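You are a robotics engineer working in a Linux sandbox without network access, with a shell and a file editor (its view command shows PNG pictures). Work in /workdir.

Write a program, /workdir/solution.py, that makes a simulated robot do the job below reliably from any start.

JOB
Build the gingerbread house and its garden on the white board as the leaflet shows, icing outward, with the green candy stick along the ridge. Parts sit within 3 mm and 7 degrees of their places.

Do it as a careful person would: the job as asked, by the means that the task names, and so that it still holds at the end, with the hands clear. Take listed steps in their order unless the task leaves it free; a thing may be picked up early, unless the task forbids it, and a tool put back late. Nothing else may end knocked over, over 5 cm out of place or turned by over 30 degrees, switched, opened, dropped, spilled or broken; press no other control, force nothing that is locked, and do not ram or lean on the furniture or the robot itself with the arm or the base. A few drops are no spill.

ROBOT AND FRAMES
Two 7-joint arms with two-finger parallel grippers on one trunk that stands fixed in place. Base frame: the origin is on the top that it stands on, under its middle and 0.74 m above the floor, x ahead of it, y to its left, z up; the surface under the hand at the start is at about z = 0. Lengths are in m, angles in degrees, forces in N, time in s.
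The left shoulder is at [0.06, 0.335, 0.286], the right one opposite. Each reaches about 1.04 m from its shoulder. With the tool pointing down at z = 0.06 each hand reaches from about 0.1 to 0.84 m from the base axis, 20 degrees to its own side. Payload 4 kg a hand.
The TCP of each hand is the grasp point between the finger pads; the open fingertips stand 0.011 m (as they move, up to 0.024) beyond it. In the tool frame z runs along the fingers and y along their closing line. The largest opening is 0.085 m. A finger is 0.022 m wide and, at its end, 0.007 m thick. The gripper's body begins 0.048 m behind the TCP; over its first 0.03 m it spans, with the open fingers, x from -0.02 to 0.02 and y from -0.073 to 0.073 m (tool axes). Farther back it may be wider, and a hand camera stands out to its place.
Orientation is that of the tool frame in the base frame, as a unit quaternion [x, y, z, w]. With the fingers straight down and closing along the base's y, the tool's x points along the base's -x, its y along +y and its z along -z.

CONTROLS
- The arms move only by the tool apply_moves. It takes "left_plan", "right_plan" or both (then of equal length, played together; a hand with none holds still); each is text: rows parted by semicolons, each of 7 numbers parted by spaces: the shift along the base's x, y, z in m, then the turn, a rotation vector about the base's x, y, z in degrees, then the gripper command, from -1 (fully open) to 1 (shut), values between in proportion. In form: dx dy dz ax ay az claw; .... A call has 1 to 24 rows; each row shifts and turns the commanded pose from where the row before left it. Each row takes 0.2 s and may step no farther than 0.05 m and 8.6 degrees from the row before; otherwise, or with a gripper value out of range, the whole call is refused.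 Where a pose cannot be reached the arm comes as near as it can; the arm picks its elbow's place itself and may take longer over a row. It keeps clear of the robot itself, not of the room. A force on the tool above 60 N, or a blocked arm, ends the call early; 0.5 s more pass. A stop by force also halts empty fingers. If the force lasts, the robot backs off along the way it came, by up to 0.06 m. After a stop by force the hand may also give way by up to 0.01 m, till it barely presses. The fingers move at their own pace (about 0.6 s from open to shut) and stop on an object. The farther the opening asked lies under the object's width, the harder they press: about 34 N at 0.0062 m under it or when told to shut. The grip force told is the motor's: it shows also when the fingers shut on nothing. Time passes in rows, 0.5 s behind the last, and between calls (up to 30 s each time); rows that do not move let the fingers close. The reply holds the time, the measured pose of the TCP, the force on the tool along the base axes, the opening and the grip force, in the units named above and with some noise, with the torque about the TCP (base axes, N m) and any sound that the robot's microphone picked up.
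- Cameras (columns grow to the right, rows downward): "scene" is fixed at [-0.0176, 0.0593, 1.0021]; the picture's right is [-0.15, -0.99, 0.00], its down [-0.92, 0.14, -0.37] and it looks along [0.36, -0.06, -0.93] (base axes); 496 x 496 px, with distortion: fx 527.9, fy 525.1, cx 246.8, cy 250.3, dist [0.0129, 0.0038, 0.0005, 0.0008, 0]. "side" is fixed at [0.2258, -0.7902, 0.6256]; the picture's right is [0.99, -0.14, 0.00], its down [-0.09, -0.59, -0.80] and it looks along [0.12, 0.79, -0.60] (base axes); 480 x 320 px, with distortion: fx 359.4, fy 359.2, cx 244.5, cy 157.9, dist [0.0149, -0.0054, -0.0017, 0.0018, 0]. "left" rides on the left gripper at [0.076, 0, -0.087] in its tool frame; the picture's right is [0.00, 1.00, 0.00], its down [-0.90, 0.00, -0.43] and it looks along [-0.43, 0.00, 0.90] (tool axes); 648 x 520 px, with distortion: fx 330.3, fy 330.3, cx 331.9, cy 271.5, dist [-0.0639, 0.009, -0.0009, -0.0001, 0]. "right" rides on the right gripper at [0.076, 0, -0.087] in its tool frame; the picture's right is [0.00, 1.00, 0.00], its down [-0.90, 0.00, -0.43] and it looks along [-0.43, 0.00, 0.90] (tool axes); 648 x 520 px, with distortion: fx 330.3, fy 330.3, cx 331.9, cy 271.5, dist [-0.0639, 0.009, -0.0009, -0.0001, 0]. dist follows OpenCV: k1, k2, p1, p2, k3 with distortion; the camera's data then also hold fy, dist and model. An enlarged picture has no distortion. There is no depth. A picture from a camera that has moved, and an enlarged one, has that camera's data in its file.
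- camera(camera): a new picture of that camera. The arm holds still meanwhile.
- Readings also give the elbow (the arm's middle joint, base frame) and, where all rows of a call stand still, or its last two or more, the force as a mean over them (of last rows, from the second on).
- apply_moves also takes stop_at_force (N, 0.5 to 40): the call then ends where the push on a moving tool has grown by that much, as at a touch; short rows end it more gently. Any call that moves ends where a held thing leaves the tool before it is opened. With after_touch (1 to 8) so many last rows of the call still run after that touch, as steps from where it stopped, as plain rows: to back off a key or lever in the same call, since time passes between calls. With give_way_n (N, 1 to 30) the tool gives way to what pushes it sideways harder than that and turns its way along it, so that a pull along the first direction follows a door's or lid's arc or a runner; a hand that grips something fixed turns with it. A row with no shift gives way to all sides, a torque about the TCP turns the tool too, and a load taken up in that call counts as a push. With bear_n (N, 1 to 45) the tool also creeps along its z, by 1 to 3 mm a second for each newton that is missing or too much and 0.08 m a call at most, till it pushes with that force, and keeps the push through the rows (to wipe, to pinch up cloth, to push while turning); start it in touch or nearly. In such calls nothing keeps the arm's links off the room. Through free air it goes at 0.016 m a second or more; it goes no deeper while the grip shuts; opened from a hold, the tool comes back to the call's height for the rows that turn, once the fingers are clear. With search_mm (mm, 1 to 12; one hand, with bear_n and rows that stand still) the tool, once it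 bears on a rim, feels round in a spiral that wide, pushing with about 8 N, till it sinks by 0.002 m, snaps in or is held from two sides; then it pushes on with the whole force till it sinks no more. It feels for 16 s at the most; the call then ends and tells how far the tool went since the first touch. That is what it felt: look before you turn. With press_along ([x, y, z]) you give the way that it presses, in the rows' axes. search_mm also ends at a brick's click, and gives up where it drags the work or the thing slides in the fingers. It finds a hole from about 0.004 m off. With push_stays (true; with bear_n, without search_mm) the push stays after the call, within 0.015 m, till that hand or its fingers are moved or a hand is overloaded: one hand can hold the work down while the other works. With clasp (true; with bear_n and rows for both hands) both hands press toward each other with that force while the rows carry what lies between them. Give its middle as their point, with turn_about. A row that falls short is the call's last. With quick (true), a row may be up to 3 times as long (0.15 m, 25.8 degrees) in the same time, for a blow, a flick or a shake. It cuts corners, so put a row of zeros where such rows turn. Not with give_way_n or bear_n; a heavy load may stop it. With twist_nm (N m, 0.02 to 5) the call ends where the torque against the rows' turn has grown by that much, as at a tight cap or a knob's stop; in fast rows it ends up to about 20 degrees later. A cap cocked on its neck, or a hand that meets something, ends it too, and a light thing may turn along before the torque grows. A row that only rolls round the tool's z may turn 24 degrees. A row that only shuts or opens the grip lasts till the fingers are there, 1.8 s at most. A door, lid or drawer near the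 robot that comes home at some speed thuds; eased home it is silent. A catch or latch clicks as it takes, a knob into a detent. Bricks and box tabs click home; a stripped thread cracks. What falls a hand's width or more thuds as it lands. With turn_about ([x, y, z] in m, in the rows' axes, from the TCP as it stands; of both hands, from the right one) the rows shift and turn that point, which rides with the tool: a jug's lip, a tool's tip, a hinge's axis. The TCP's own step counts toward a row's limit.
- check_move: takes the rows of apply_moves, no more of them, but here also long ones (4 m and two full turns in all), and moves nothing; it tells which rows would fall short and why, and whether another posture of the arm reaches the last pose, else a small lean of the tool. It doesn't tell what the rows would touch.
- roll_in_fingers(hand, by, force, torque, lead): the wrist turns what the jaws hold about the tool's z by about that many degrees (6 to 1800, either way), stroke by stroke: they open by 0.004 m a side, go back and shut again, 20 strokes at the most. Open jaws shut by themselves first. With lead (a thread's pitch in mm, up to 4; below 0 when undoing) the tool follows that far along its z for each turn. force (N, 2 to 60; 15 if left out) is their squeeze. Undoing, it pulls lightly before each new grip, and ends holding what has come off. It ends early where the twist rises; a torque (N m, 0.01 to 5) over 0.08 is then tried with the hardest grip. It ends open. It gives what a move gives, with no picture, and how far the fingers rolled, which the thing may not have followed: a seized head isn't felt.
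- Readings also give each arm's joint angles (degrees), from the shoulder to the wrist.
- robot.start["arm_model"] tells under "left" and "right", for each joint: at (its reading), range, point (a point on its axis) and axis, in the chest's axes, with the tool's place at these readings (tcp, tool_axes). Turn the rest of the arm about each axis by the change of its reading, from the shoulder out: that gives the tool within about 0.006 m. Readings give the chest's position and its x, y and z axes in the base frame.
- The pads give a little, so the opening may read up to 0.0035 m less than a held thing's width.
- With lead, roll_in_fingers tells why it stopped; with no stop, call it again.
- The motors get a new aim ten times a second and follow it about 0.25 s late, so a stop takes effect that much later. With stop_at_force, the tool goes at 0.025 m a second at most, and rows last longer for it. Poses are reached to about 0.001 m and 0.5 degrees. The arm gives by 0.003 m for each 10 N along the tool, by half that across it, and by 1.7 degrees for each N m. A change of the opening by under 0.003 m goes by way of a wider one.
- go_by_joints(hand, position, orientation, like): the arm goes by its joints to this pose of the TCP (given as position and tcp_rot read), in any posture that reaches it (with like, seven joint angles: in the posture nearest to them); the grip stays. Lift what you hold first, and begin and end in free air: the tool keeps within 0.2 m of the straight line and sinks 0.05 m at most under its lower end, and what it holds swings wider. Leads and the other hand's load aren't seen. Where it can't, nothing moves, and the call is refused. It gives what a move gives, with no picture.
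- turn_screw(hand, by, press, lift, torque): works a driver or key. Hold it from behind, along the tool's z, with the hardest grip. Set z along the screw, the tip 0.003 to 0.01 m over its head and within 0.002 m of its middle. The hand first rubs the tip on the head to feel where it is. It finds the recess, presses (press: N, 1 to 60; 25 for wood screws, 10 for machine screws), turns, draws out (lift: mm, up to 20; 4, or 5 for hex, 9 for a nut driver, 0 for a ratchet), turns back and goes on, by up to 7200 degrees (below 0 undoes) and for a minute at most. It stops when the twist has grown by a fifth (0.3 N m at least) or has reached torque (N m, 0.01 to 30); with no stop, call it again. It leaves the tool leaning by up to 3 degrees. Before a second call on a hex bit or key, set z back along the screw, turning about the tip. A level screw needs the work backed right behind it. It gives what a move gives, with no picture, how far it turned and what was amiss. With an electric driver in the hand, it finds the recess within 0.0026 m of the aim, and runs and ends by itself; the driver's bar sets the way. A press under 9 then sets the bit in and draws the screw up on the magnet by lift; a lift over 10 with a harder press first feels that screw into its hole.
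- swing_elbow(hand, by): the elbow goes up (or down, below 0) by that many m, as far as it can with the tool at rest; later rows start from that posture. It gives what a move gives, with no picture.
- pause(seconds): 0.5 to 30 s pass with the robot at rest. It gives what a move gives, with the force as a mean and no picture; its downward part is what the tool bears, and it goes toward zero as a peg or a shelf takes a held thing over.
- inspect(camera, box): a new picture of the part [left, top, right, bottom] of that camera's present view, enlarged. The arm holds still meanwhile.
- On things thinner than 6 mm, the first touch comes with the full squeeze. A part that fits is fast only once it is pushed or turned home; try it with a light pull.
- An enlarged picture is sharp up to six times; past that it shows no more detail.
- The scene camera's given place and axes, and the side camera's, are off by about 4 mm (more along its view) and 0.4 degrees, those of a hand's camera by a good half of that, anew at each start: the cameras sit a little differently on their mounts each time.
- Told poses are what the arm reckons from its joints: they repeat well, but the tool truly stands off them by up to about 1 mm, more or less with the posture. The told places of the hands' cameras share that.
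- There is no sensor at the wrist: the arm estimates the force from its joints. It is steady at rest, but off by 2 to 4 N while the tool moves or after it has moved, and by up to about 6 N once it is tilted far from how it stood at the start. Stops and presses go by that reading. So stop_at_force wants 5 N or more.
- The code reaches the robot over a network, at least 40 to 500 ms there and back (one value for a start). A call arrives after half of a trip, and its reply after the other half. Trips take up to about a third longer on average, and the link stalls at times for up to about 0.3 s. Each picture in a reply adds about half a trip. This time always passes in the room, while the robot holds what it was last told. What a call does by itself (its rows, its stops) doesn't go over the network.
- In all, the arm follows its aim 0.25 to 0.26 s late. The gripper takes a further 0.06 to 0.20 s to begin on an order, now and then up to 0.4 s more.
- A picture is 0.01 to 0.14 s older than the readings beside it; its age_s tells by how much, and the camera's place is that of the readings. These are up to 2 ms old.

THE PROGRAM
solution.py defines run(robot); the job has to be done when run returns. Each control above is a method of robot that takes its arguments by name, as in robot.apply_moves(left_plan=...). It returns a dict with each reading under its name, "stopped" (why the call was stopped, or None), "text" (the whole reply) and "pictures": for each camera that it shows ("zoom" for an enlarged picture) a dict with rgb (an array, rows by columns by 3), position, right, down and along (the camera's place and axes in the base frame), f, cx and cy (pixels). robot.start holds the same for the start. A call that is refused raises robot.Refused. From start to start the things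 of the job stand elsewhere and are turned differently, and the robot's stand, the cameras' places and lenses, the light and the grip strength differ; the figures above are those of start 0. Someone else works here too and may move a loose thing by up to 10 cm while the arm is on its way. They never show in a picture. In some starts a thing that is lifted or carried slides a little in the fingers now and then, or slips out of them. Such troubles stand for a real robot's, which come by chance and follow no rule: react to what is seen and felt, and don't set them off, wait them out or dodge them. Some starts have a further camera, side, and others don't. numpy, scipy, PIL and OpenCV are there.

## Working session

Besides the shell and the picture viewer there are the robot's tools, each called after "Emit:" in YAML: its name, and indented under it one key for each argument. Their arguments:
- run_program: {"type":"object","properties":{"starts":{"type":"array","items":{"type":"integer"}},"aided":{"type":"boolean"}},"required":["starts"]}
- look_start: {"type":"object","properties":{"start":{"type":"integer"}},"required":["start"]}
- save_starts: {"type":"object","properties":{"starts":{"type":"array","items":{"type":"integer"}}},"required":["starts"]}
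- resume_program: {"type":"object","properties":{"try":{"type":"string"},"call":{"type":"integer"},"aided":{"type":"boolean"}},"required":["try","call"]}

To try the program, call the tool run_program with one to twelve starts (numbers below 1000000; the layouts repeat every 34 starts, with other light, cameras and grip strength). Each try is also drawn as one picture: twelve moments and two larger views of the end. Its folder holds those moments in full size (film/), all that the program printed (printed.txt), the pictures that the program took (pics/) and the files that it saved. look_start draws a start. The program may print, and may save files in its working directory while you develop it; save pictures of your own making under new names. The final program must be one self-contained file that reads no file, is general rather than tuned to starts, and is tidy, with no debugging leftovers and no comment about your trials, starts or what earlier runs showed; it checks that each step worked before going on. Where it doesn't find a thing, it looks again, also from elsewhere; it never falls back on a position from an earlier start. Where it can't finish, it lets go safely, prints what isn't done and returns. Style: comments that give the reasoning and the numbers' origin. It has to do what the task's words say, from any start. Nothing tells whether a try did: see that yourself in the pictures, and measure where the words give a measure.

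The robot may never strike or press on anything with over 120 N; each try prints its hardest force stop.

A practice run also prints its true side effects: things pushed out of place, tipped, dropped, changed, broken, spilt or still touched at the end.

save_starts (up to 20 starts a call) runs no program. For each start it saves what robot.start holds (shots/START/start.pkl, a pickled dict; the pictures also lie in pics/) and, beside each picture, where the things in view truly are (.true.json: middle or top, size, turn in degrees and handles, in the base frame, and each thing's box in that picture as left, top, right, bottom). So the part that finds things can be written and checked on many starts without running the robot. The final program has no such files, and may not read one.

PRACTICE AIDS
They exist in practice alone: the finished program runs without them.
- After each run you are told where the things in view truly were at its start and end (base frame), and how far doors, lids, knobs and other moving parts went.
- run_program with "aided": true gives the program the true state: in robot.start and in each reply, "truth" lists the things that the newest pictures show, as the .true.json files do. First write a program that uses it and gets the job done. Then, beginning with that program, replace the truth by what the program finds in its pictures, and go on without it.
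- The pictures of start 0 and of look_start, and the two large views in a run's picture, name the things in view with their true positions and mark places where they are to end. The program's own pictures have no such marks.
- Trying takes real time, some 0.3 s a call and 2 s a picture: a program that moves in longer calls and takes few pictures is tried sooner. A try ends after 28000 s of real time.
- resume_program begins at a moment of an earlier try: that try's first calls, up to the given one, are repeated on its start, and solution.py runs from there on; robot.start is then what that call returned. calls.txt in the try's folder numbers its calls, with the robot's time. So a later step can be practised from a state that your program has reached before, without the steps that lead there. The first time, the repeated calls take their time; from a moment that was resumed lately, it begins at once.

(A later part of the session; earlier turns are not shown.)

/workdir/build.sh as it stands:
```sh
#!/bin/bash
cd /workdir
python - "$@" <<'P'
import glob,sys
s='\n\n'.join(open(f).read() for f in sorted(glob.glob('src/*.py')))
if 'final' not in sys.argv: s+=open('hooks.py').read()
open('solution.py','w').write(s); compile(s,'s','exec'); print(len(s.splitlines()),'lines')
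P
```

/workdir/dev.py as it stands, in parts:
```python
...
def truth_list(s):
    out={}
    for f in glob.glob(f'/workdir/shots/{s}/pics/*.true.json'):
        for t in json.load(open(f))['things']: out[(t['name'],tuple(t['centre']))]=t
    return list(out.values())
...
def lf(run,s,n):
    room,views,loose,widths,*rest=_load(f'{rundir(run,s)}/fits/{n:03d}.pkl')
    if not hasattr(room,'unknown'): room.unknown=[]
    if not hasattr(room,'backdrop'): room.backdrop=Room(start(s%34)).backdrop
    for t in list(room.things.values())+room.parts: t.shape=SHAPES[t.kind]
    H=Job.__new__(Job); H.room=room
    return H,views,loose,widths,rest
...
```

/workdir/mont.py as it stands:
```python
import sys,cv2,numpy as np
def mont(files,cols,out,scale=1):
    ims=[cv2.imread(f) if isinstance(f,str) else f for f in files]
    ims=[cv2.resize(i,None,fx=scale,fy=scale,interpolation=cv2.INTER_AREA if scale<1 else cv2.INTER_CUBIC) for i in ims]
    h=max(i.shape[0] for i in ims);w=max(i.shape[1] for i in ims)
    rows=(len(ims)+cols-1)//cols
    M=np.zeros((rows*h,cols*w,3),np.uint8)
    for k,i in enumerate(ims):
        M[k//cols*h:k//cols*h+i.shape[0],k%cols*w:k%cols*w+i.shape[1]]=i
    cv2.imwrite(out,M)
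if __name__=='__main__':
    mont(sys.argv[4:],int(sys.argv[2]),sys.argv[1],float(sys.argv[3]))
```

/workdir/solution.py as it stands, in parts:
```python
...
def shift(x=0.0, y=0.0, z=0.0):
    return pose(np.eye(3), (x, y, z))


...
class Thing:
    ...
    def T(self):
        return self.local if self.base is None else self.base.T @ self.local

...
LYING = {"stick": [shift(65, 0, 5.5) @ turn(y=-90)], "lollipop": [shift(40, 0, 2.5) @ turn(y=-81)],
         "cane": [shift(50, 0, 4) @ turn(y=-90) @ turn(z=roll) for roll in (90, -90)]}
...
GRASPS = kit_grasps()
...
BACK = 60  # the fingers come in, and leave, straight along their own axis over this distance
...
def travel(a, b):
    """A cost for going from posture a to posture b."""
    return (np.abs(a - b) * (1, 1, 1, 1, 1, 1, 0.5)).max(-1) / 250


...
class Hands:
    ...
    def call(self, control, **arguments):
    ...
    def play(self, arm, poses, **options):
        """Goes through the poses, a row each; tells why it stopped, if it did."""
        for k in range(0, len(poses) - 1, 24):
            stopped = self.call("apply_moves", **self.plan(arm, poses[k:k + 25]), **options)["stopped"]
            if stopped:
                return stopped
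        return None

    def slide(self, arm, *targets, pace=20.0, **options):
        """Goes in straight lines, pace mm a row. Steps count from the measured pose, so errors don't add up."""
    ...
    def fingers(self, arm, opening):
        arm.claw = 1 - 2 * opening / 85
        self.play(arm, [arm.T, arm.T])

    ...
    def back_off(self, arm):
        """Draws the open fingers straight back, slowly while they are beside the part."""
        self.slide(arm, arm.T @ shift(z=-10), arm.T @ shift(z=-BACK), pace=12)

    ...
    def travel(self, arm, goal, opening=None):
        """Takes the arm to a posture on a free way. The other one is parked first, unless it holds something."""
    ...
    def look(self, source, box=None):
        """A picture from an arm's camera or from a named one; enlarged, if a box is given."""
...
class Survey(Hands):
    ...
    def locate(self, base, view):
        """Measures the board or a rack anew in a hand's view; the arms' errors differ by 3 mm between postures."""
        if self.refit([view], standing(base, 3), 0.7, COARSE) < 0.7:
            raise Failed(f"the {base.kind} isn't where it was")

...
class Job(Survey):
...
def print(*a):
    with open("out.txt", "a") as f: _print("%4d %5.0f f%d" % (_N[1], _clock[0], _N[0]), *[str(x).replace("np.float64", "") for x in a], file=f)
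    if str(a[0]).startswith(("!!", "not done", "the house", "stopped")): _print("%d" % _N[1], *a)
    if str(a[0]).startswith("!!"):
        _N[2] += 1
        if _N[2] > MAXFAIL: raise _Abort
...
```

```bash
cd /workdir; tail -40 solution.py; grep -h "found\|examine\|scene\|lollipop\|calibr" runs/027_start*/out.txt | cut -c1-150 | head -170
```

```text
def _look_over2(self):
    _save(self); return _look_over(self)
Hands.fit, Hands.call, Job.install, Survey.look_over = _fit2, _call2, _install2, _look_over2
_run = run
def run(robot):
    t0 = _time.time()
    if RESUME:
        def init(self, robot):
            self.robot = robot; self.room, self.scene, self.scene_error, _N[:2] = _load(RESUME)
        Job.__init__, Job.survey = init, AFTER or (lambda self: None)
    try:
        _run(robot)
    except _Abort:
        _print("ABORT")
    except Exception:
        import traceback
        print(traceback.format_exc()); _print("CRASH", traceback.format_exc()[-300:])
    print("real", round(_time.time() - t0), "cpu", round(_time.process_time()))

def _exp(self):
    room=self.room; used=set(); rng=np.random.default_rng(1)
    for arm in room.arms:
        n=0
        for part in sorted(room.parts,key=lambda p:np.linalg.norm(p.T[:3,3]-arm.chain.shoulder)):
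            if part in used or part.kind in LYING or n>=2: continue
            picks=[s for s in room.picks(part,part.T,GRASPS[part.kind][:6],part.seat) if s.arm is arm]
            if not picks: continue
            stop=min(picks,key=lambda s:s.cost+s.grasp.cost); used.add(part); n+=1
            self.travel(arm,stop.before,17.6); self.locate(part.base,self.look(arm))
            target=part.T@stop.grasp.T
            self.slide(arm,target@shift(z=8-BACK),target@shift(z=-6),pace=10); self.slide(arm,target,pace=3)
            out=[]
            for asked in np.repeat((6.2,6.0,5.85,5.7),4):
                self.fingers(arm,asked); out.append("%.2f:%.1f/%.1f"%(asked,arm.width,arm.grip))
                if arm.grip>15: break
                arm.claw=1-2*17.6/85
                self.play(arm,[arm.T,arm.T,target@shift(y=rng.uniform(-.8,.8))])
            print("EXP",arm.name,part.kind,*out)
            self.fingers(arm,17.6); self.back_off(arm)
Job.build=_exp
   7    17 f0 found board 1.3 [395. 136.] -12
   7    17 f0 found large rack 1.2 [265. 384.] -92
   7    17 f0 found small rack 1.25 [ 217. -162.] -89
   7    17 f0 found leaflet 1.41 [557. 104.] -89
  11    29 f2 examine board [(1.0), (0.55)]
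  14    33 f4 examine large rack [(0.83), (0.48)]
  14    33 f5 calibrated left [-1.05  0.78 -1.49 -0.03  0.34  0.26] [0.99 0.98]
  21    52 f7 examine board [(1.0), (0.55)]
  24    56 f9 examine small rack [(0.93), (0.44)]
  24    56 f10 calibrated right [-0.66  1.57  0.59  0.15  0.06 -0.12] [0.94 1.  ]
  24    56 f10 scene [ 4.3 -0.4  9.5  0.4 -0.3  0.3] [(1.0), (1.0), (1.0), (1.0)] [ 1.9 -1.9  0.7  5.1 -1.4 -1.4 -3.8  3.8]
  29    69 f11 lollipop [129.  88.  13.] 0.3 [-0.99 -0.1   0.14] [ 0.1 -0.1 -0.3  0.4 -0.9 -0.4] [  1.   251.54]
 178   255 f15 not done: left wall, right wall, window gable, door gable, door, tabbed tree half, pointed tree half, left roof, right roof, candy stic
   8    23 f0 found board 1.3 [402.  50.] 89
   8    23 f0 found large rack 1.28 [384. 281.] -89
   8    23 f0 found small rack 1.26 [ 310. -208.] -99
   8    23 f0 found leaflet 1.33 [540. -92.] -85
  12    37 f2 examine board [(1.0), (0.55)]
  15    40 f4 examine large rack [(0.81), (0.44)]
  15    40 f5 calibrated left [ 1.15  1.24  0.98  0.04  0.26 -0.01] [0.99 1.  ]
  22    61 f7 examine board [(1.0), (0.55)]
  25    65 f9 examine small rack [(0.93), (0.4)]
  25    65 f10 calibrated right [ 0.2  -0.17 -1.06  0.17  0.31 -0.18] [1. 1.]
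  25    65 f10 scene [-2.9  2.7  6.8  0.1  0.7  0.1] [(1.0), (1.0), (0.91), (0.92)] [ 3.5 -0.3 -1.2  0.  -4.2 -3.4  7.5 -9. ]
  30    77 f11 lollipop [ 319. -382.   13.] 0.3 [-0.89 -0.44  0.13] [ 0.4 -0.5 -0.2  0.2 -1.5  2.6] [  1.   253.45]
 174   276 f15 not done: left wall, right wall, window gable, door gable, door, tabbed tree half, pointed tree half, left roof, right roof, candy stic
   8    22 f0 found board 1.3 [214. -17.] 104
   8    22 f0 found large rack 1.19 [342. 228.] -91
   8    22 f0 found small rack 1.24 [ 307. -353.] -94
   8    22 f0 found leaflet 1.3 [ 520. -164.] -88
  12    36 f2 examine board [(1.0), (0.55)]
  15    39 f4 examine large rack [(0.83), (0.46)]
  15    39 f5 calibrated left [ 0.61  2.61 -0.97 -0.32  0.07 -0.23] [1.   0.99]
  22    57 f7 examine board [(1.0), (0.55)]
  25    60 f9 examine small rack [(0.89), (0.47)]
  25    60 f10 calibrated right [ 2.35 -0.04 -1.71 -0.17 -0.43 -0.  ] [1. 1.]
  25    60 f10 scene [ 7.1  2.8 -2.8  0.3 -0.3 -0.2] [(1.0), (1.0), (1.0), (1.0)] [ 5.1 -2.5 -1.  -0.5 -7.5 -3.1 -0.9  2.5]
  30    72 f11 lollipop [ 403. -119.   13.] 0.3 [-0.76 -0.63  0.15] [ 0.3  0.3 -0.3 -0.1 -0.3  0.6] [  1.   242.91]
 187   272 f15 not done: left wall, right wall, window gable, door gable, door, tabbed tree half, pointed tree half, left roof, right roof, candy stic
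   8    24 f0 found board 1.3 [287.  47.] 117
   8    24 f0 found large rack 1.28 [300. 359.] 66
   8    24 f0 found small rack 0.65 [-35. 864.] -90
   8    24 f0 found leaflet 1.36 [537.  76.] -96
  12    38 f5 found small rack 1.32 [ 310. -220.] -90
  15    43 f7 examine board [(0.99), (0.53)]
  18    47 f9 examine large rack [(0.43), (0.87)]
  18    47 f10 calibrated left [ 1.25  3.12 -0.65 -0.25 -0.15  0.12] [1. 1.]
  25    68 f12 examine board [(1.0), (0.54)]
  28    72 f14 examine small rack [(0.94), (0.4)]
  28    72 f15 calibrated right [ 0.91  1.56 -0.13 -0.13  0.05 -0.24] [0.92 1.  ]
  28    72 f15 scene [ 1.7  7.6  2.8  0.5 -0.3  0. ] [(1.0), (1.0), (1.0), (1.0)] [ 5.2 -0.8 -1.5 -0.6 -7.6 -3.2 -3.4 -3. ]
  35    86 f16 lollipop [ 339. -323.   13.] 0.3 [0.59 0.79 0.16] [ 0.1 -0.1 -0.3  0.2 -0.3 -0.7] [  1.   245.51]
 184   305 f20 not done: left wall, right wall, window gable, door gable, door, tabbed tree half, pointed tree half, left roof, right roof, candy stic
   8    23 f0 found board 1.3 [358. 149.] -16
   8    23 f0 found large rack 0.88 [384. 392.] 88
   8    23 f0 found small rack 1.11 [ 280. -158.] -100
   8    23 f0 found leaflet 1.35 [539.   4.] -87
  12    36 f5 found large rack 0.95 [370. 392.] 88
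  15    42 f10 found large rack 1.21 [372. 390.] -92
  22    64 f12 examine board [(1.0), (0.55)]
  25    67 f14 examine large rack [(0.84), (0.46)]
  25    67 f15 calibrated left [ 2.31 -1.39 -2.12 -0.05 -0.07  0.13] [0.99 0.99]
  32    86 f17 examine board [(1.0), (0.55)]
  35    90 f19 examine small rack [(0.96), (0.41)]
  35    90 f20 calibrated right [ 1.59 -0.27  1.1   0.03 -0.06  0.18] [0.9 1. ]
  35    90 f20 scene [ 1.   2.7 -2.9 -0.3  0.3 -0.2] [(1.0), (0.73), (0.77), (1.0)] [  0.6  -0.9   3.4  -1.8   0.1   0.    1.3 -12.1]
  42   103 f21 lollipop [ 94. 115.  13.] 0.3 [ 0.86 -0.49  0.15] [ 0.1 -0.1 -0.2  0.6  0.1  0.6] [  1.   243.22]
 176   291 f25 not done: left wall, right wall, window gable, door gable, door, tabbed tree half, pointed tree half, left roof, right roof, candy stic
   7    18 f0 found board 1.3 [ 374. -128.] -100
   7    18 f0 found large rack 1.23 [262. 155.] -83
   7    18 f0 found small rack 1.27 [ 275. -388.] -85
   7    18 f0 found leaflet 1.38 [ 552. -194.] -87
  11    32 f2 examine board [(1.0), (0.56)]
  14    36 f4 examine large rack [(0.8), (0.43)]
  14    36 f5 calibrated left [-2.37  1.37 -1.55  0.07  0.18  0.25] [1.   0.99]
  21    56 f7 examine board [(1.0), (0.56)]
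  24    60 f9 examine small rack [(0.9), (0.47)]
  24    60 f10 calibrated right [-1.87  1.09  1.71 -0.02 -0.23 -0.08] [1. 1.]
  24    60 f10 scene [-11.    2.7   8.7   0.    0.9   0.1] [(1.0), (1.0), (0.97), (1.0)] [-2.4  2.  -1.3  0.2 -2.1  2.2  3.2 -8.2]
  29    71 f11 lollipop [ 134. -189.   13.] 0.3 [-0.78  0.61  0.13] [-0.1 -0.2 -0.2 -1.  -1.1  1.4] [  1.   248.74]
 161   253 f15 not done: left wall, right wall, window gable, door gable, door, tabbed tree half, pointed tree half, left roof, right roof, candy stic
   7    17 f0 found board 1.3 [378. -98.] -80
   7    17 f0 found large rack 1.21 [303. 166.] 97
   7    17 f0 found small rack 1.21 [ 385. -372.] -89
   7    17 f0 found leaflet 1.46 [544. -20.] -96
  11    31 f2 examine board [(1.0), (0.55)]
  14    35 f4 examine large rack [(0.5), (0.81)]
  14    35 f5 calibrated left [0.52 0.84 1.15 0.15 0.14 0.05] [0.99 1.  ]
  21    55 f7 examine board [(1.0), (0.56)]
  24    60 f9 examine small rack [(0.95), (0.4)]
  24    60 f10 calibrated right [-1.59  0.84 -2.37  0.24  0.34  0.05] [1. 1.]
  24    60 f10 scene [ 3.9 -0.  -3.5 -0.3  0.6  0.1] [(1.0), (1.0), (0.96), (1.0)] [  1.8   1.2   5.1  -0.7   0.3   1.5   8.5 -14.2]
 153   249 f14 not done: left wall, right wall, window gable, door gable, door, tabbed tree half, pointed tree half, left roof, right roof, candy stic
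   7    19 f0 found board 1.3 [361.  98.] -94
   7    19 f0 found large rack 1.25 [305. 414.] -81
   7    19 f0 found small rack 1.34 [ 256. -187.] -87
   7    19 f0 found leaflet 1.03 [558.  93.] -85
  11    32 f2 examine board [(1.0), (0.56)]
  14    39 f4 examine large rack [(0.84), (0.51)]
  14    39 f5 calibrated left [-1.71  1.43  3.56  0.07  0.22 -0.15] [0.93 0.99]
  20    55 f7 examine board [(1.0), (0.55)]
  23    59 f9 examine small rack [(0.93), (0.4)]
  23    59 f10 calibrated right [ 0.72  0.16 -1.61 -0.08 -0.42 -0.16] [1. 1.]
  23    59 f10 scene [-10.1   9.5  10.2   0.7   0.2  -0. ] [(1.0), (1.0), (0.99), (1.0)] [ 2.4  0.5  4.4 -1.8  1.3  1.7  9.3 -7.8]
  28    71 f11 lollipop [139. -17.  13.] 0.3 [ 0.08 -0.99  0.14] [-0.5 -0.4 -0.2  1.2 -0.5 -1.6] [  1.   244.17]
 187   312 f15 not done: left wall, right wall, window gable, door gable, door, tabbed tree half, pointed tree half, left roof, right roof, candy stic
   8    23 f0 found board 1.3 [292.   3.] -54
   8    23 f0 found large rack 1.16 [320. 274.] -85
   8    23 f0 found small rack 1.43 [ 347. -282.] -79
   8    23 f0 found leaflet 1.4 [559. -42.] -91
  12    36 f2 examine board [(1.0), (0.56)]
  15    40 f4 examine large rack [(0.81), (0.48)]
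  15    40 f5 calibrated left [ 1.09  2.48 -0.25 -0.1   0.13 -0.12] [0.95 0.99]
  22    61 f7 examine board [(1.0), (0.54)]
  25    64 f9 examine small rack [(0.94), (0.44)]
  25    64 f10 calibrated right [-0.05 -0.79  1.72 -0.34 -0.22  0.08] [1. 1.]
  25    64 f10 scene [-3.3  6.7  2.4  0.3 -0.   0.3] [(1.0), (0.83), (0.99), (1.0)] [-1.6  2.1 -0.4 -0.3 -4.1 -0.6 -0.2 -5.4]
  32    76 f11 lollipop [ 109. -208.   13.] 0.3 [0.72 0.67 0.16] [-0.3 -0.2 -0.3  0.4  0.1  0.9] [  0.98 242.29]
 191   281 f15 not done: left wall, right wall, window gable, door gable, door, tabbed tree half, pointed tree half, left roof, right roof, candy stic
   7    18 f0 found board 1.01 [ 269. -109.] 0
   7    18 f0 found large rack 1.17 [ 314. -348.] 84
   7    18 f0 found small rack 1.28 [162. 173.] 90
   7    18 f0 found leaflet 0.93 [ -64. -139.] 91
  11    32 f5 found leaflet 0.93 [ -64. -139.] 91
  14    38 f10 found leaflet 0.93 [ -64. -139.] 91
  19    50 f15 found leaflet 0.93 [ -64. -139.] 91
  22    55 f20 found leaflet 0.93 [ -64. -139.] 91
  25    59 f25 found leaflet 1.01 [ -66. -141.] 91
  32    79 f27 examine board [(0.56), (1.0)]
  35    84 f29 examine small rack [(0.93), (0.4)]
  35    84 f30 calibrated left [-0.52  0.66 -3.61 -0.07  0.06  0.02] [0.97 1.  ]
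  42   106 f32 examine board [(1.0), (0.56)]
  46   115 f34 examine large rack [(0.86), (0.46)]
  46   115 f35 calibrated right [ 0.47 -1.25 -1.6   0.    0.05 -0.16] [0.99 1.  ]
  46   115 f35 scene [ 3.  -1.1 14.1  0.5 -0.  -0.3] [(1.0), (1.0), (1.0), (0.99)] [ 1.   3.8 -4.4  1.1 -2.5 -0.2 -2.9 -3.1]
  50   122 f36 lollipop [135.  43.  13.] 0.3 [0.95 0.26 0.15] [-0.2 -0.2 -0.4 -0.1  0.1  0.3] [  1.   239.68]
 216   374 f40 not done: left wall, right wall, window gable, door gable, door, tabbed tree half, pointed tree half, left roof, right roof, candy stic
   7    17 f0 found board 1.3 [ 377. -106.] -77
   7    17 f0 found large rack 1.39 [358. 187.] -112
   7    17 f0 found small rack 1.27 [ 316. -360.] -90
   7    17 f0 found leaflet 1.25 [536.  -7.] -88
  11    32 f2 examine board [(1.0), (0.55)]
  14    36 f4 examine large rack [(0.86), (0.45)]
  14    36 f5 calibrated left [-1.21 -0.7   6.75  0.28  0.07 -0.03] [0.97 0.99]
  21    55 f7 examine board [(1.0), (0.56)]
  24    58 f9 examine small rack [(0.95), (0.42)]
  24    58 f10 calibrated right [ 0.69 -0.89  1.39  0.07  0.04  0.36] [1. 1.]
  24    58 f10 scene [-6.   7.  12.9  0.6  0.2  0.4] [(1.0), (1.0), (0.98), (0.78)] [-3.5  0.2 -1.8  1.6 -5.1 -0.8  1.8 -8.4]
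  28    65 f11 lollipop [ 335. -483.   13.] 0.3 [-0.99  0.1   0.14] [-0.2 -0.1 -0.2  1.3 -0.9  0.3] [  1.   242.86]
 176   263 f15 not done: left wall, right wall, window gable, door gable, door, tabbed tree half, pointed tree half, left roof, right roof, candy stic
   8    24 f0 found board 1.3 [434. -13.] 0
   8    24 f0 found large rack 1.13 [184. -13.] -5
   8    24 f0 found small rack 1.24 [735. -79.] 26
   8    24 f0 found leaflet 0.89 [583. 168.] -2
  12    37 f5 found leaflet 0.89 [583. 168.] -2
  15    43 f10 found leaflet 0.89 [583. 168.] -2
  20    55 f15 found leaflet 0.89 [583. 168.] -2
  23    62 f20 found leaflet 0.89 [583. 168.] -2
  26    67 f25 found leaflet 0.89 [583. 168.] -2
  33    88 f27 examine board [(1.0), (0.55)]
  36    91 f29 examine large rack [(0.83), (0.5)]
  36    91 f30 calibrated left [-2.05 -0.26 -1.58 -0.1  -0.09  0.09] [0.99 1.  ]
  43   114 f32 examine board [(1.0), (0.55)]
  46   119 f34 examine small rack [(0.9), (0.45)]
  46   119 f35 calibrated right [-1.2  -0.21  3.07 -0.   -0.06 -0.2 ] [1. 1.]
  46   119 f35 scene [-0.3 21.3 -0.4  0.8  0.2  0.6] [(1.0), (0.98), (1.0), (0.69)] [ 6.3 -4.7  3.4 -1.9  2.  -8.3 10.3 -4.8]
  53   132 f36 lollipop [ 468. -218.   13.] 0.3 [-0.88 -0.45  0.15] [-0.2 -0.2 -0.1  0.6 -0.3  0.3] [  1.   247.53]
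 202   343 f40 not done: left wall, right wall, window gable, door gable, door, tabbed tree half, pointed tree half, left roof, right roof, candy stic
```

```bash
cd /workdir; ./build.sh; cat >> solution.py <<'E'

def _exp(self):
    room=self.room; used=set(); rng=np.random.default_rng(1)
    for arm in room.arms:
        n=0
        for part in sorted(room.parts,key=lambda p:np.linalg.norm(p.T[:3,3]-arm.chain.shoulder)):
            if part in used or part.kind in LYING or n>=3: continue
            picks=[s for s in room.picks(part,part.T,GRASPS[part.kind][:6],part.seat) if s.arm is arm]
            if not picks: continue
            stop=min(picks,key=lambda s:s.cost+s.grasp.cost); used.add(part); n+=1
            self.travel(arm,stop.before,17.6); self.locate(part.base,self.look(arm))
            target=part.T@stop.grasp.T
            self.slide(arm,target@shift(z=8-BACK),target@shift(z=-6),pace=10); self.slide(arm,target,pace=3)
            out=[]; last=None
            for asked in np.repeat((6.0,5.8,5.5,5.2,4.9),6):
                self.fingers(arm,9.4)
                self.fingers(arm,asked); g=arm.grip
                if asked!=last: out.append("|%.1f:%.1f"%(asked,arm.width))
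                last=asked
                if g<1.5 or len(out)==1: self.call("pause",seconds=1); out.append("%.1f>%.1f"%(g,arm.grip))
                else: out.append("%.1f"%g)
                if arm.grip>15: break
                arm.claw=1-2*17.6/85
                self.play(arm,[arm.T,arm.T,target@shift(y=rng.uniform(-.8,.8))])
            print("EXP",arm.name,part.kind,*out)
            self.fingers(arm,17.6); self.back_off(arm)
Job.build=_exp
E
python - <<'E'
from dev import *
for s in (223,245):
    print(s,[ (t['name'],t.get('middle') or t.get('top'),t.get('turn')) for t in truth_list(s) if 'leaf' in t['name']])
E
```

```text
2204 lines
223 []
245 []
```

Emit:
run_program:
  starts: [102,103,105,106]

```text
start 102: the program ran to its end; ended at 390 s after 253 calls; force stops 0; side effects: none; picture: runs/028_start102/film.png
truly, at the start (base frame, m): slotted house board middle [0.398, 0.039, 0.01], turned 89.0 degrees; gingerbread side wall middle [0.268, 0.268, 0.047], turned -89.0 degrees; gingerbread door gable middle [0.36, 0.269, 0.064], turned -89.0 degrees; gingerbread roof middle [0.452, 0.27, 0.056], turned -89.0 degrees; gingerbread fence middle [0.244, -0.178, 0.034], turned -99.0 degrees; candy cane middle [0.263, -0.257, 0.044], turned -9.0 degrees; gingerbread side wall middle [0.314, 0.268, 0.047], turned -89.0 degrees; gingerbread window gable middle [0.406, 0.27, 0.064], turned -89.0 degrees; gingerbread roof middle [0.498, 0.271, 0.056], turned -89.0 degrees; gingerbread fence middle [0.289, -0.185, 0.034], turned -99.0 degrees; candy cane middle [0.322, -0.266, 0.044], turned -9.0 degrees; gingerbread door piece middle [0.198, -0.171, 0.04], turned -99.0 degrees; tabbed tree half middle [0.335, -0.192, 0.048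], turned -99.0 degrees; pointed tree half middle [0.38, -0.199, 0.051], turned -99.0 degrees; lollipop middle [0.347, -0.374, 0.008], turned -66.0 degrees; candy stick middle [0.369, -0.274, 0.069], turned -9.0 degrees
truly, at the end (base frame, m): slotted house board middle [0.398, 0.039, 0.01], turned 89.0 degrees; gingerbread side wall middle [0.267, 0.268, 0.047], turned -90.0 degrees; gingerbread door gable middle [0.359, 0.269, 0.064], turned -89.0 degrees; gingerbread roof middle [0.452, 0.27, 0.056], turned -89.0 degrees; gingerbread fence middle [0.244, -0.178, 0.034], turned -99.0 degrees; candy cane middle [0.263, -0.257, 0.044], turned -9.0 degrees; gingerbread side wall middle [0.314, 0.268, 0.047], turned -89.0 degrees; gingerbread window gable middle [0.405, 0.27, 0.064], turned -89.0 degrees; gingerbread roof middle [0.498, 0.271, 0.056], turned -89.0 degrees; gingerbread fence middle [0.289, -0.185, 0.034], turned -99.0 degrees; candy cane middle [0.322, -0.266, 0.044], turned -9.0 degrees; gingerbread door piece middle [0.197, -0.17, 0.04], turned -99.0 degrees; tabbed tree half middle [0.334, -0.192, 0.048], turned -99.0 degrees; pointed tree half middle [0.38, -0.199, 0.051], turned -99.0 degrees; lollipop middle [0.347, -0.374, 0.008], turned -66.0 degrees; candy stick middle [0.369, -0.274, 0.069], turned -9.0 degrees
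253 not done: left wall, right wall, window gable, door gable, door, tabbed tree half, pointed tree half, left roof, right roof, candy stick, left fence, right fence, left cane, right cane, lollipop

start 103: the program ran to its end; ended at 310 s after 208 calls; force stops 0; side effects: none; picture: runs/028_start103/film.png
truly, at the start (base frame, m): slotted house board middle [0.216, -0.02, 0.01], turned 105.0 degrees; gingerbread side wall middle [0.228, 0.229, 0.047], turned -91.0 degrees; gingerbread door gable middle [0.32, 0.228, 0.064], turned -91.0 degrees; gingerbread roof middle [0.412, 0.227, 0.056], turned -91.0 degrees; gingerbread fence middle [0.245, -0.324, 0.034], turned -93.0 degrees; candy cane middle [0.273, -0.4, 0.044], turned -3.0 degrees; gingerbread side wall middle [0.274, 0.229, 0.047], turned -91.0 degrees; gingerbread window gable middle [0.366, 0.228, 0.064], turned -91.0 degrees; gingerbread roof middle [0.458, 0.227, 0.056], turned -91.0 degrees; gingerbread fence middle [0.291, -0.326, 0.034], turned -93.0 degrees; candy cane middle [0.332, -0.404, 0.044], turned -3.0 degrees; gingerbread door piece middle [0.199, -0.321, 0.04], turned -93.0 degrees; tabbed tree half middle [0.337, -0.329, 0.048], turned -93.0 degrees; pointed tree half middle [0.383, -0.332, 0.051], turned -93.0 degrees; lollipop middle [0.427, -0.103, 0.008], turned -52.0 degrees; candy stick middle [0.38, -0.407, 0.069], turned -3.0 degrees
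truly, at the end (base frame, m): slotted house board middle [0.216, -0.02, 0.01], turned 105.0 degrees; gingerbread side wall middle [0.229, 0.229, 0.047], turned -91.0 degrees; gingerbread door gable middle [0.319, 0.228, 0.064], turned -91.0 degrees; gingerbread roof middle [0.412, 0.227, 0.056], turned -91.0 degrees; gingerbread fence middle [0.245, -0.324, 0.034], turned -93.0 degrees; candy cane middle [0.273, -0.4, 0.044], turned -3.0 degrees; gingerbread side wall middle [0.274, 0.229, 0.047], turned -91.0 degrees; gingerbread window gable middle [0.365, 0.228, 0.064], turned -91.0 degrees; gingerbread roof middle [0.458, 0.227, 0.056], turned -91.0 degrees; gingerbread fence middle [0.291, -0.326, 0.034], turned -93.0 degrees; candy cane middle [0.332, -0.404, 0.044], turned -3.0 degrees; gingerbread door piece middle [0.199, -0.321, 0.04], turned -93.0 degrees; tabbed tree half middle [0.336, -0.329, 0.048], turned -93.0 degrees; pointed tree half middle [0.383, -0.331, 0.051], turned -93.0 degrees; lollipop middle [0.427, -0.103, 0.008], turned -52.0 degrees; candy stick middle [0.38, -0.407, 0.069], turned -3.0 degrees
208 not done: left wall, right wall, window gable, door gable, door, tabbed tree half, pointed tree half, left roof, right roof, candy stick, left fence, right fence, left cane, right cane, lollipop

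start 105: the program ran to its end; ended at 391 s after 240 calls; force stops 0; side effects: none; picture: runs/028_start105/film.png
truly, at the start (base frame, m): slotted house board middle [0.35, 0.149, 0.01], turned -16.0 degrees; gingerbread side wall middle [0.26, 0.397, 0.047], turned -92.0 degrees; gingerbread door gable middle [0.352, 0.393, 0.064], turned -92.0 degrees; gingerbread roof middle [0.444, 0.39, 0.056], turned -92.0 degrees; gingerbread fence middle [0.209, -0.118, 0.034], turned -100.0 degrees; candy cane middle [0.227, -0.197, 0.044], turned -10.0 degrees; gingerbread side wall middle [0.306, 0.395, 0.047], turned -92.0 degrees; gingerbread window gable middle [0.398, 0.391, 0.064], turned -92.0 degrees; gingerbread roof middle [0.49, 0.388, 0.056], turned -92.0 degrees; gingerbread fence middle [0.254, -0.126, 0.034], turned -100.0 degrees; candy cane middle [0.286, -0.207, 0.044], turned -10.0 degrees; gingerbread door piece middle [0.163, -0.11, 0.04], turned -100.0 degrees; tabbed tree half middle [0.299, -0.134, 0.048], turned -100.0 degrees; pointed tree half middle [0.345, -0.141, 0.051], turned -100.0 degrees; lollipop middle [0.072, 0.131, 0.008], turned 62.0 degrees; candy stick middle [0.333, -0.215, 0.069], turned -10.0 degrees
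truly, at the end (base frame, m): slotted house board middle [0.35, 0.149, 0.01], turned -16.0 degrees; gingerbread side wall middle [0.26, 0.397, 0.047], turned -92.0 degrees; gingerbread door gable middle [0.352, 0.393, 0.064], turned -92.0 degrees; gingerbread roof middle [0.444, 0.39, 0.056], turned -92.0 degrees; gingerbread fence middle [0.209, -0.118, 0.034], turned -99.0 degrees; candy cane middle [0.227, -0.197, 0.044], turned -10.0 degrees; gingerbread side wall middle [0.306, 0.395, 0.047], turned -92.0 degrees; gingerbread window gable middle [0.398, 0.391, 0.064], turned -92.0 degrees; gingerbread roof middle [0.49, 0.388, 0.056], turned -92.0 degrees; gingerbread fence middle [0.254, -0.126, 0.034], turned -100.0 degrees; candy cane middle [0.286, -0.207, 0.044], turned -10.0 degrees; gingerbread door piece middle [0.163, -0.11, 0.04], turned -100.0 degrees; tabbed tree half middle [0.299, -0.134, 0.048], turned -100.0 degrees; pointed tree half middle [0.345, -0.141, 0.051], turned -100.0 degrees; lollipop middle [0.072, 0.131, 0.008], turned 62.0 degrees; candy stick middle [0.333, -0.215, 0.069], turned -10.0 degrees
240 not done: left wall, right wall, window gable, door gable, door, tabbed tree half, pointed tree half, left roof, right roof, candy stick, left fence, right fence, left cane, right cane, lollipop

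start 106: the program ran to its end; ended at 347 s after 220 calls; force stops 0; side effects: none; picture: runs/028_start106/film.png
truly, at the start (base frame, m): slotted house board middle [0.37, -0.134, 0.01], turned -100.0 degrees; gingerbread side wall middle [0.146, 0.135, 0.047], turned -83.0 degrees; gingerbread door gable middle [0.237, 0.146, 0.064], turned -83.0 degrees; gingerbread roof middle [0.328, 0.158, 0.056], turned -83.0 degrees; gingerbread fence middle [0.2, -0.369, 0.034], turned -85.0 degrees; candy cane middle [0.238, -0.44, 0.044], turned 6.0 degrees; gingerbread side wall middle [0.191, 0.141, 0.047], turned -83.0 degrees; gingerbread window gable middle [0.283, 0.152, 0.064], turned -83.0 degrees; gingerbread roof middle [0.374, 0.163, 0.056], turned -83.0 degrees; gingerbread fence middle [0.245, -0.364, 0.034], turned -85.0 degrees; candy cane middle [0.298, -0.435, 0.044], turned 6.0 degrees; gingerbread door piece middle [0.154, -0.373, 0.04], turned -85.0 degrees; tabbed tree half middle [0.291, -0.36, 0.048], turned -85.0 degrees; pointed tree half middle [0.337, -0.356, 0.051], turned -85.0 degrees; lollipop middle [0.157, -0.208, 0.008], turned -130.0 degrees; candy stick middle [0.345, -0.43, 0.069], turned 5.0 degrees
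truly, at the end (base frame, m): slotted house board middle [0.37, -0.134, 0.01], turned -100.0 degrees; gingerbread side wall middle [0.145, 0.135, 0.047], turned -83.0 degrees; gingerbread door gable middle [0.237, 0.146, 0.064], turned -83.0 degrees; gingerbread roof middle [0.328, 0.158, 0.056], turned -83.0 degrees; gingerbread fence middle [0.2, -0.369, 0.034], turned -85.0 degrees; candy cane middle [0.238, -0.44, 0.044], turned 6.0 degrees; gingerbread side wall middle [0.191, 0.141, 0.047], turned -83.0 degrees; gingerbread window gable middle [0.282, 0.152, 0.064], turned -83.0 degrees; gingerbread roof middle [0.374, 0.163, 0.056], turned -83.0 degrees; gingerbread fence middle [0.245, -0.364, 0.034], turned -85.0 degrees; candy cane middle [0.298, -0.435, 0.044], turned 6.0 degrees; gingerbread door piece middle [0.154, -0.373, 0.04], turned -85.0 degrees; tabbed tree half middle [0.291, -0.36, 0.048], turned -84.0 degrees; pointed tree half middle [0.337, -0.356, 0.051], turned -84.0 degrees; lollipop middle [0.157, -0.208, 0.008], turned -130.0 degrees; candy stick middle [0.345, -0.43, 0.069], turned 5.0 degrees
220 not done: left wall, right wall, window gable, door gable, door, tabbed tree half, pointed tree half, left roof, right roof, candy stick, left fence, right fence, left cane, right cane, lollipop
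```

```bash
cd /workdir; grep -h "EXP" runs/028_start*/out.txt | cut -c17-
```

```text
XP left wall |6.0:6.7 3.9>4.1 2.3 5.7 4.3 0.7>1.3 3.8 |5.8:6.7 2.2 4.4 34.4
XP left door gable |6.0:6.7 2.5>2.4 4.4 4.4 3.6 5.4 6.6 |5.8:6.7 2.9 36.3
XP left window gable |6.0:6.7 0.7>0.6 1.8 3.3 6.3 4.6 1.7 |5.8:6.7 6.6 4.6 3.6 6.4 4.7 3.6 |5.5:6.7 6.0 4.9 34.4
XP right door |6.0:6.7 5.7>6.0 0.9>0.2 1.4>1.8 3.7 0.8>0.6 1.0>0.8 |5.8:6.7 3.7 4.4 35.2
XP right fence |6.0:6.7 3.1>2.9 1.7 0.0>1.4 5.1 3.3 0.1>32.6
XP right tabbed tree |6.0:6.7 1.3>0.9 1.3>1.7 2.1 4.9 4.5 0.2>0.1 |5.8:5.6 36.4
XP left wall |6.0:6.6 2.1>2.1 5.0 2.9 0.8>0.8 3.9 2.1 |5.8:5.5 31.3
XP left door gable |6.0:6.6 2.4>2.2 2.2 4.0 5.5 2.1 4.4 |5.8:5.5 30.9
XP left window gable |6.0:6.6 2.6>2.5 1.0>29.2
XP right tabbed tree |6.0:6.6 2.2>2.1 1.8 5.0 2.2 5.2 4.9 |5.8:6.6 4.8 30.9
XP right pointed tree |6.0:7.0 2.6>2.1 2.4 3.6 4.3 6.2 4.7 |5.8:6.6 3.6 5.1 30.3
XP right roof |6.0:6.6 2.7>2.9 5.4 2.5 5.7 4.1 1.6 |5.8:5.1 30.6
XP left wall |6.0:6.8 0.0>0.3 4.3 1.0>1.4 2.3 3.0 4.0 |5.8:6.0 27.5
XP left door gable |6.0:6.8 3.7>3.5 3.5 2.9 3.4 1.9 0.5>1.3 |5.8:6.0 28.9
XP left window gable |6.0:6.8 2.8>3.0 0.0>0.2 4.3 1.7 2.7 4.9 |5.8:6.0 28.4
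XP right door |6.0:6.8 1.9>1.7 2.7 5.3 2.1 2.0 4.1 |5.8:6.8 5.6 5.4 28.9
XP right fence |6.0:6.8 1.6>0.9 4.0 1.7 3.8 1.6 3.1 |5.8:6.8 5.8 2.1 4.6 29.3
XP right tabbed tree |6.0:6.8 3.0>3.0 4.5 2.5 2.7 4.2 0.9>1.1 |5.8:5.2 28.5
XP left wall |6.0:6.8 1.7>1.1 4.4 1.8 0.0>1.0 3.4 1.8 |5.8:6.8 4.1 31.0
XP left door gable |6.0:6.8 2.6>2.0 5.1 2.7 3.6 4.6 4.5 |5.8:6.1 32.5
XP left window gable |6.0:6.8 3.3>2.9 0.7>0.6 4.1 0.4>0.9 3.4 4.9 |5.8:6.1 31.0
XP right tabbed tree |6.0:6.8 4.9>4.2 1.1>1.1 5.2 4.9 0.2>0.2 1.8 |5.8:6.1 32.8
XP right pointed tree |6.0:6.8 3.6>3.0 5.0 4.8 1.2>1.4 2.6 3.4 |5.8:5.8 30.2
XP right roof |6.0:6.8 3.3>3.2 4.6 1.8 4.8 2.2 4.6 |5.8:6.8 6.1 30.3
```

```bash
cd /workdir; cat dev.py | head -80; grep -n "plan door \[" -A3 runs/023_start100/out.txt | head -5; awk '/plan door [0-9]/{f=1} f{print; n++} n>45{exit}' runs/023_start100/out.txt | cut -c1-170
```

```text
import glob,pickle,time,json,sys
for _f in sorted(glob.glob('/workdir/src/*.py')): exec(compile(open(_f).read(),_f,'exec'))
np.set_printoptions(precision=2,suppress=True,linewidth=200)
def overlay(fit,k=0,scale=2,flip=False):
    e=fit.edges[k]; im=cv2.resize(e.view.rgb[:,:,::-1].astype(np.uint8),None,fx=scale,fy=scale,interpolation=cv2.INTER_CUBIC)
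    m,w=fit.matches[k]
    for p,ww,d in zip(e.pixels,w,e.distinct):
        c=((0,255,0) if ww>0.12 else (0,0,255)) if d else ((255,255,0) if ww>0.12 else (255,0,255))
        cv2.circle(im,tuple(np.round(((p+.5)*scale-.5)*16).astype(int)),int(8*scale),c,-1,cv2.LINE_AA,4)
    return np.ascontiguousarray(im[::-1,::-1]) if flip else im
def tool(st,h): return pose(Rotation.from_quat(st[h+'_tcp_rot']).as_matrix(),1000*np.array(st[h+'_position']))
from mont import mont
def start(s): return pickle.load(open(f'/workdir/shots/{s}/start.pkl','rb'))
def truth_list(s):
    out={}
    for f in glob.glob(f'/workdir/shots/{s}/pics/*.true.json'):
        for t in json.load(open(f))['things']: out[(t['name'],tuple(t['centre']))]=t
    return list(out.values())
def truth(things):
    """poses of board, racks, lollipop"""
    by={}
    for t in things: by.setdefault(t['name'],[]).append(t)
    c=lambda t:1000*np.array(t['centre'])
    R={}
    if 'slotted house board' in by: t=by['slotted house board'][0]; R['board']=flat(*c(t)[:2],t['yaw'],20)
    for n,off in (('gingerbread door gable',(0,23)),('gingerbread window gable',(0,-23))):
        if n in by: t=by[n][0]; R['large rack']=flat(*c(t)[:2],t['yaw'],22)@shift(*off)
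    for n,off in (('gingerbread door piece',(30,115)),('pointed tree half',(30,-69)),('tabbed tree half',(30,-23))):
        if n in by: t=by[n][0]; R['small rack']=flat(*c(t)[:2],t['yaw'],22)@shift(*off)
    if 'lollipop' in by: R['lolli']=by['lollipop'][0]
    return R
def lolli_pose(t):
    c=1000*np.array(t['centre'])
    if t['tilt']<30 or t['tilt']>150: return shift(*c)@turn(x=180)@shift(z=-40)
    a=np.radians(t['yaw']-90); z=vec(np.cos(a)*.988,np.sin(a)*.988,.156)
    return level(pose(np.c_[z,z,z],c-40*z))
def true_room(s):
    S=start(s); R=truth(truth_list(s)); room=Room(S); room.unknown=[]
    for k in ('board','large rack','small rack'): room.things[k]=Thing(k,R[k])
    room.things['leaflet']=Thing('leaflet',pickle.load(open('/workdir/leaflets.pkl','rb'))[s])
    for k,pl in RACK_PLACES.items(): room.parts+=[Thing(n,T,room.things[k],rack_seat(k,n,T)) for n,T in pl]
    if 'lolli' in R: room.parts.append(Thing('lollipop',lolli_pose(R['lolli'])))
    for a in room.arms: a.q=a.parked.copy(); a.T=a.chain.forward(a.q)[0][0]
    return room
def sub(p,*pairs):
    p='/workdir/src/'+p; s=open(p).read()
    for a,b in pairs:
        assert s.count(a)==1,(p,s.count(a),a); s=s.replace(a,b)
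    open(p,'w').write(s)
import types as _types
_m=_types.ModuleType('sol'); sys.modules['sol']=_m
for _c in (Room,Arm,Thing,Shape,View,Chain,Seat): setattr(_m,_c.__name__,_c)
def load_fit(run,n):
    room,views,loose,widths,k=pickle.load(open(glob.glob(f'/workdir/runs/{run:03d}_*/fits/{n:03d}.pkl')[0],'rb'))
    for v in views: v.rgb=v.rgb.astype(np.float32)
    H=Job.__new__(Job); H.room=room
    return H,views,loose,widths,k
def load_room(run,s,n):
    room,views,loose,widths,k=pickle.load(open(f'/workdir/runs/{run:03d}_start{s}/fits/{n:03d}.pkl','rb'))
    for v in views: v.rgb=v.rgb.astype(np.float32)
    for t in list(room.things.values())+room.parts: t.shape=SHAPES[t.kind]
    H=Job.__new__(Job); H.room=room
    return H,views,loose,widths,k
SEATS={s.name:s for g in STEPS for s in g}

_named = {**{("shape", k): v for k, v in SHAPES.items()}, **{("seat", s.name): s for g in STEPS for s in g}}
def _load(path):
    p = pickle.Unpickler(open(path, "rb")); p.persistent_load = _named.get; return p.load()
View.__setstate__ = lambda v, d: v.__dict__.update(d, rgb=d["rgb"].astype(np.float32))
def rundir(run,s=None): return glob.glob(f'/workdir/runs/{run:03d}_start{"*" if s is None else s}')[0]
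def lf(run,s,n):
    room,views,loose,widths,*rest=_load(f'{rundir(run,s)}/fits/{n:03d}.pkl')
    if not hasattr(room,'unknown'): room.unknown=[]
    if not hasattr(room,'backdrop'): room.backdrop=Room(start(s%34)).backdrop
    for t in list(room.things.values())+room.parts: t.shape=SHAPES[t.kind]
    H=Job.__new__(Job); H.room=room
    return H,views,loose,widths,rest
def ls(run,s,n):
    H=Job.__new__(Job); H.room,H.scene,H.scene_error,_=_load(f'{rundir(run,s)}/state/{n:03d}.pkl'); return H
```

```bash
cd /workdir; for s in 101 102 103 107; do echo == $s; awk '/plan door [0-9]/{f=1} f{print; n++} n>28{exit}' runs/023_start$s/out.txt | cut -c1-150; done
```

```text
== 101
 134   248 f47 plan door 2.0 [('leave', 'left', 'door')] 32 [ 0.    0.34 -0.94] [ 0. -6. 20.]
 143   274 f48   refit small rack 1.0 524 [ 3.4  1.5 -0.4  0.3  0.  -0.2]
 143   274 f49   refit door 0.73 103 [ 0.   0.2 -0.   1.   0.  -0. ]
 145   279 f49  at [ 0.3  0.4  0.2 -0.1  0.1  0.2]
 148   283 f49  grip 32 30.4 11.4
 154   300 f50   refit board 0.99 1080 [ 3.9 -1.7 -0.1 -0.1 -0.2 -0.2]
 154   300 f51   refit door 0.49 44 [-4.4 -0.2  0.3  0.4 -9.1  0.7]
 154   300 f51  held 0.49 0.6 9.2 True
 154   300 f51 !! door: it has slid in the fingers
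 158   304 f52   fingers [  0.91 146.45]
 158   304 f53   refit door 0.82 167 [ 3.6  1.   3.3 -1.7  2.4 -0.4]
 158   304 f54   refit door 0.81 166 [ 0.   0.1 -0.   0.   0.1  0.3]
 158   304 f55   refit door 0.84 171 [-0.4  0.1  0.4 -0.3 -0.8 -1.3]
 158   304 f55  measured [ 2.7  0.9  3.9 -1.9  1.7 -1.4]
 158   304 f55 plan door 1.2 [('leave', 'left', 'door')] 30.4 [ 0.03  0.37 -0.93] [ 1. -5. 24.]
 161   310 f56   refit board 0.99 1097 [-0.   0.1 -0.  -0.1 -0.1 -0. ]
 161   310 f57   refit door 1.0 42 [ 0.1 -1.9  0.1  3.6  1.1  2.1]
 161   310 f57  held 1.0 0.6 4.3 True
 161   310 f57 !! door: it has slid in the fingers
 165   314 f58   fingers [  0.98 147.05]
 165   314 f59   refit door 0.84 160 [ 0.5 -0.3 -0.5  0.8  1.1  1.9]
 165   314 f60   refit door 0.86 157 [-0.1 -0.1  0.1  0.6  0.   1.2]
 165   314 f61   refit door 0.85 163 [-0.4  0.4  0.6 -0.6 -0.7 -0.5]
 165   314 f61  measured [-0.1 -0.1  0.3  0.7  0.4  2.6]
 165   314 f61 plan door 1.0 [('leave', 'left', 'door')] 30.4 [ 0.02  0.38 -0.93] [ 1. -5. 24.]
 168   320 f62   refit board 0.99 1094 [-0.  -0.1  0.1  0.   0.   0. ]
 168   320 f63   refit door 1.0 45 [-0.1 -0.7  0.2  1.1  0.8 -0.5]
 168   320 f63  held 1.0 0.7 1.5 False
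 171   324 f63   line [-0.3 -0.2 -0.7 -0.3 -0.   0. ]
== 102
== 103
== 107
 109   226 f34 plan door 3.6 [('leave', 'left', 'a slot of the large rack'), ('take', 'left', 'a slot of the large rack'), ('leave', 'left', 'door')] 
 118   253 f35   refit small rack 1.0 630 [-0.6  0.9 -0.1 -0.1 -0.1  0.3]
 118   253 f36   refit door 0.7 102 [-0.  -0.  -0.   0.7  0.  -0.1]
 120   259 f36  at [-0.1  0.1 -0.3 -0.1  0.1 -0.4]
 121   260 f36  grip 6.6 6.7 5.3
 126   273 f37   refit large rack 1.0 970 [-3.2  0.8  0.7  0.1  0.1  0.2]
 126   273 f38   refit door 0.96 61 [-0.6 -0.1  0.   0.  -0.8 -0. ]
 126   273 f38  held 0.96 0.2 0.8 False
 129   279 f38   line [ 0.1 -0.5 -0.5  0.3  0.   0.1]
 130   281 f38  in -0.3 [-0.3  0.7  0.3 -0.5  0.1  0.1]
 131   281 f39   refit door 0.79 68 [ 0.8 -0.1 -0.2  0.   0.6 -0. ]
 131   281 f39  held 0.79 0.5 0.6 True
 132   284 f39 !! door: it didn't go in
 136   288 f40   fingers [  1.   133.31]
 136   288 f41   refit door 1.0 117 [-0.7 -0.   0.  -0.  -0.8  0. ]
 136   288 f42   refit door 1.0 116 [-0. -0. -0. -0.  0. -0.]
 136   288 f43   refit door 1.0 113 [ 0.1  0.   0.  -0.  -0.1  0. ]
 136   288 f43  measured [-0.3  0.   0.1 -0.  -0.8  0. ]
 136   288 f43 plan door 2.9 [('leave', 'left', 'a slot of the large rack'), ('take', 'left', 'a slot of the large rack'), ('leave', 'left', 'door')] 
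 139   295 f44   refit large rack 1.0 964 [-0.  -0.1 -0.1  0.1  0.   0. ]
 139   295 f45   refit door 0.96 61 [-0.1  0.   0.1 -0.  -0.3  0. ]
 139   295 f45  held 0.96 0.1 0.3 False
 142   301 f45   line [ 0.2  0.9 -0.4  0.1  0.1 -0.2]
 143   303 f45  in -0.7 [-0.2 -0.2  0.7  0.1  0.1 -0.2]
 144   303 f46   refit door 0.78 66 [ 0.6 -0.1 -0.1  0.   0.4 -0. ]
 144   303 f46  held 0.78 0.4 0.4 True
 145   306 f46 !! door: it didn't go in
 149   310 f47   fingers [  1.   149.95]
 149   310 f48   refit door 0.98 114 [-0.2 -0.  -0.2 -0.  -0.3 -0. ]
```

```bash
cd /workdir; export OMP_NUM_THREADS=1; python - <<'E'
from dev import *
ims=[]
for n in (51,55,57):
    H,views,loose,widths,rest=lf(23,101,n)
    for v in views:
        im=v.rgb[:,:,::-1].astype(np.uint8)
        if v.f<400: im=im[150:420,190:480]
        ims.append(cv2.resize(im,(520,480),interpolation=cv2.INTER_CUBIC))
ov=cv2.imread('runs/023_start101/fits/057.jpg')[225:630,285:720]
ims.append(cv2.resize(ov,(520,480)))
ov=cv2.imread('runs/023_start101/fits/055.jpg')[:744,:744]
ims.append(cv2.resize(ov,(520,480)))
cv2.imwrite('v1.png',np.vstack([np.hstack(ims[:3]),np.hstack(ims[3:6])]))
E
```

```text
(no output)
```

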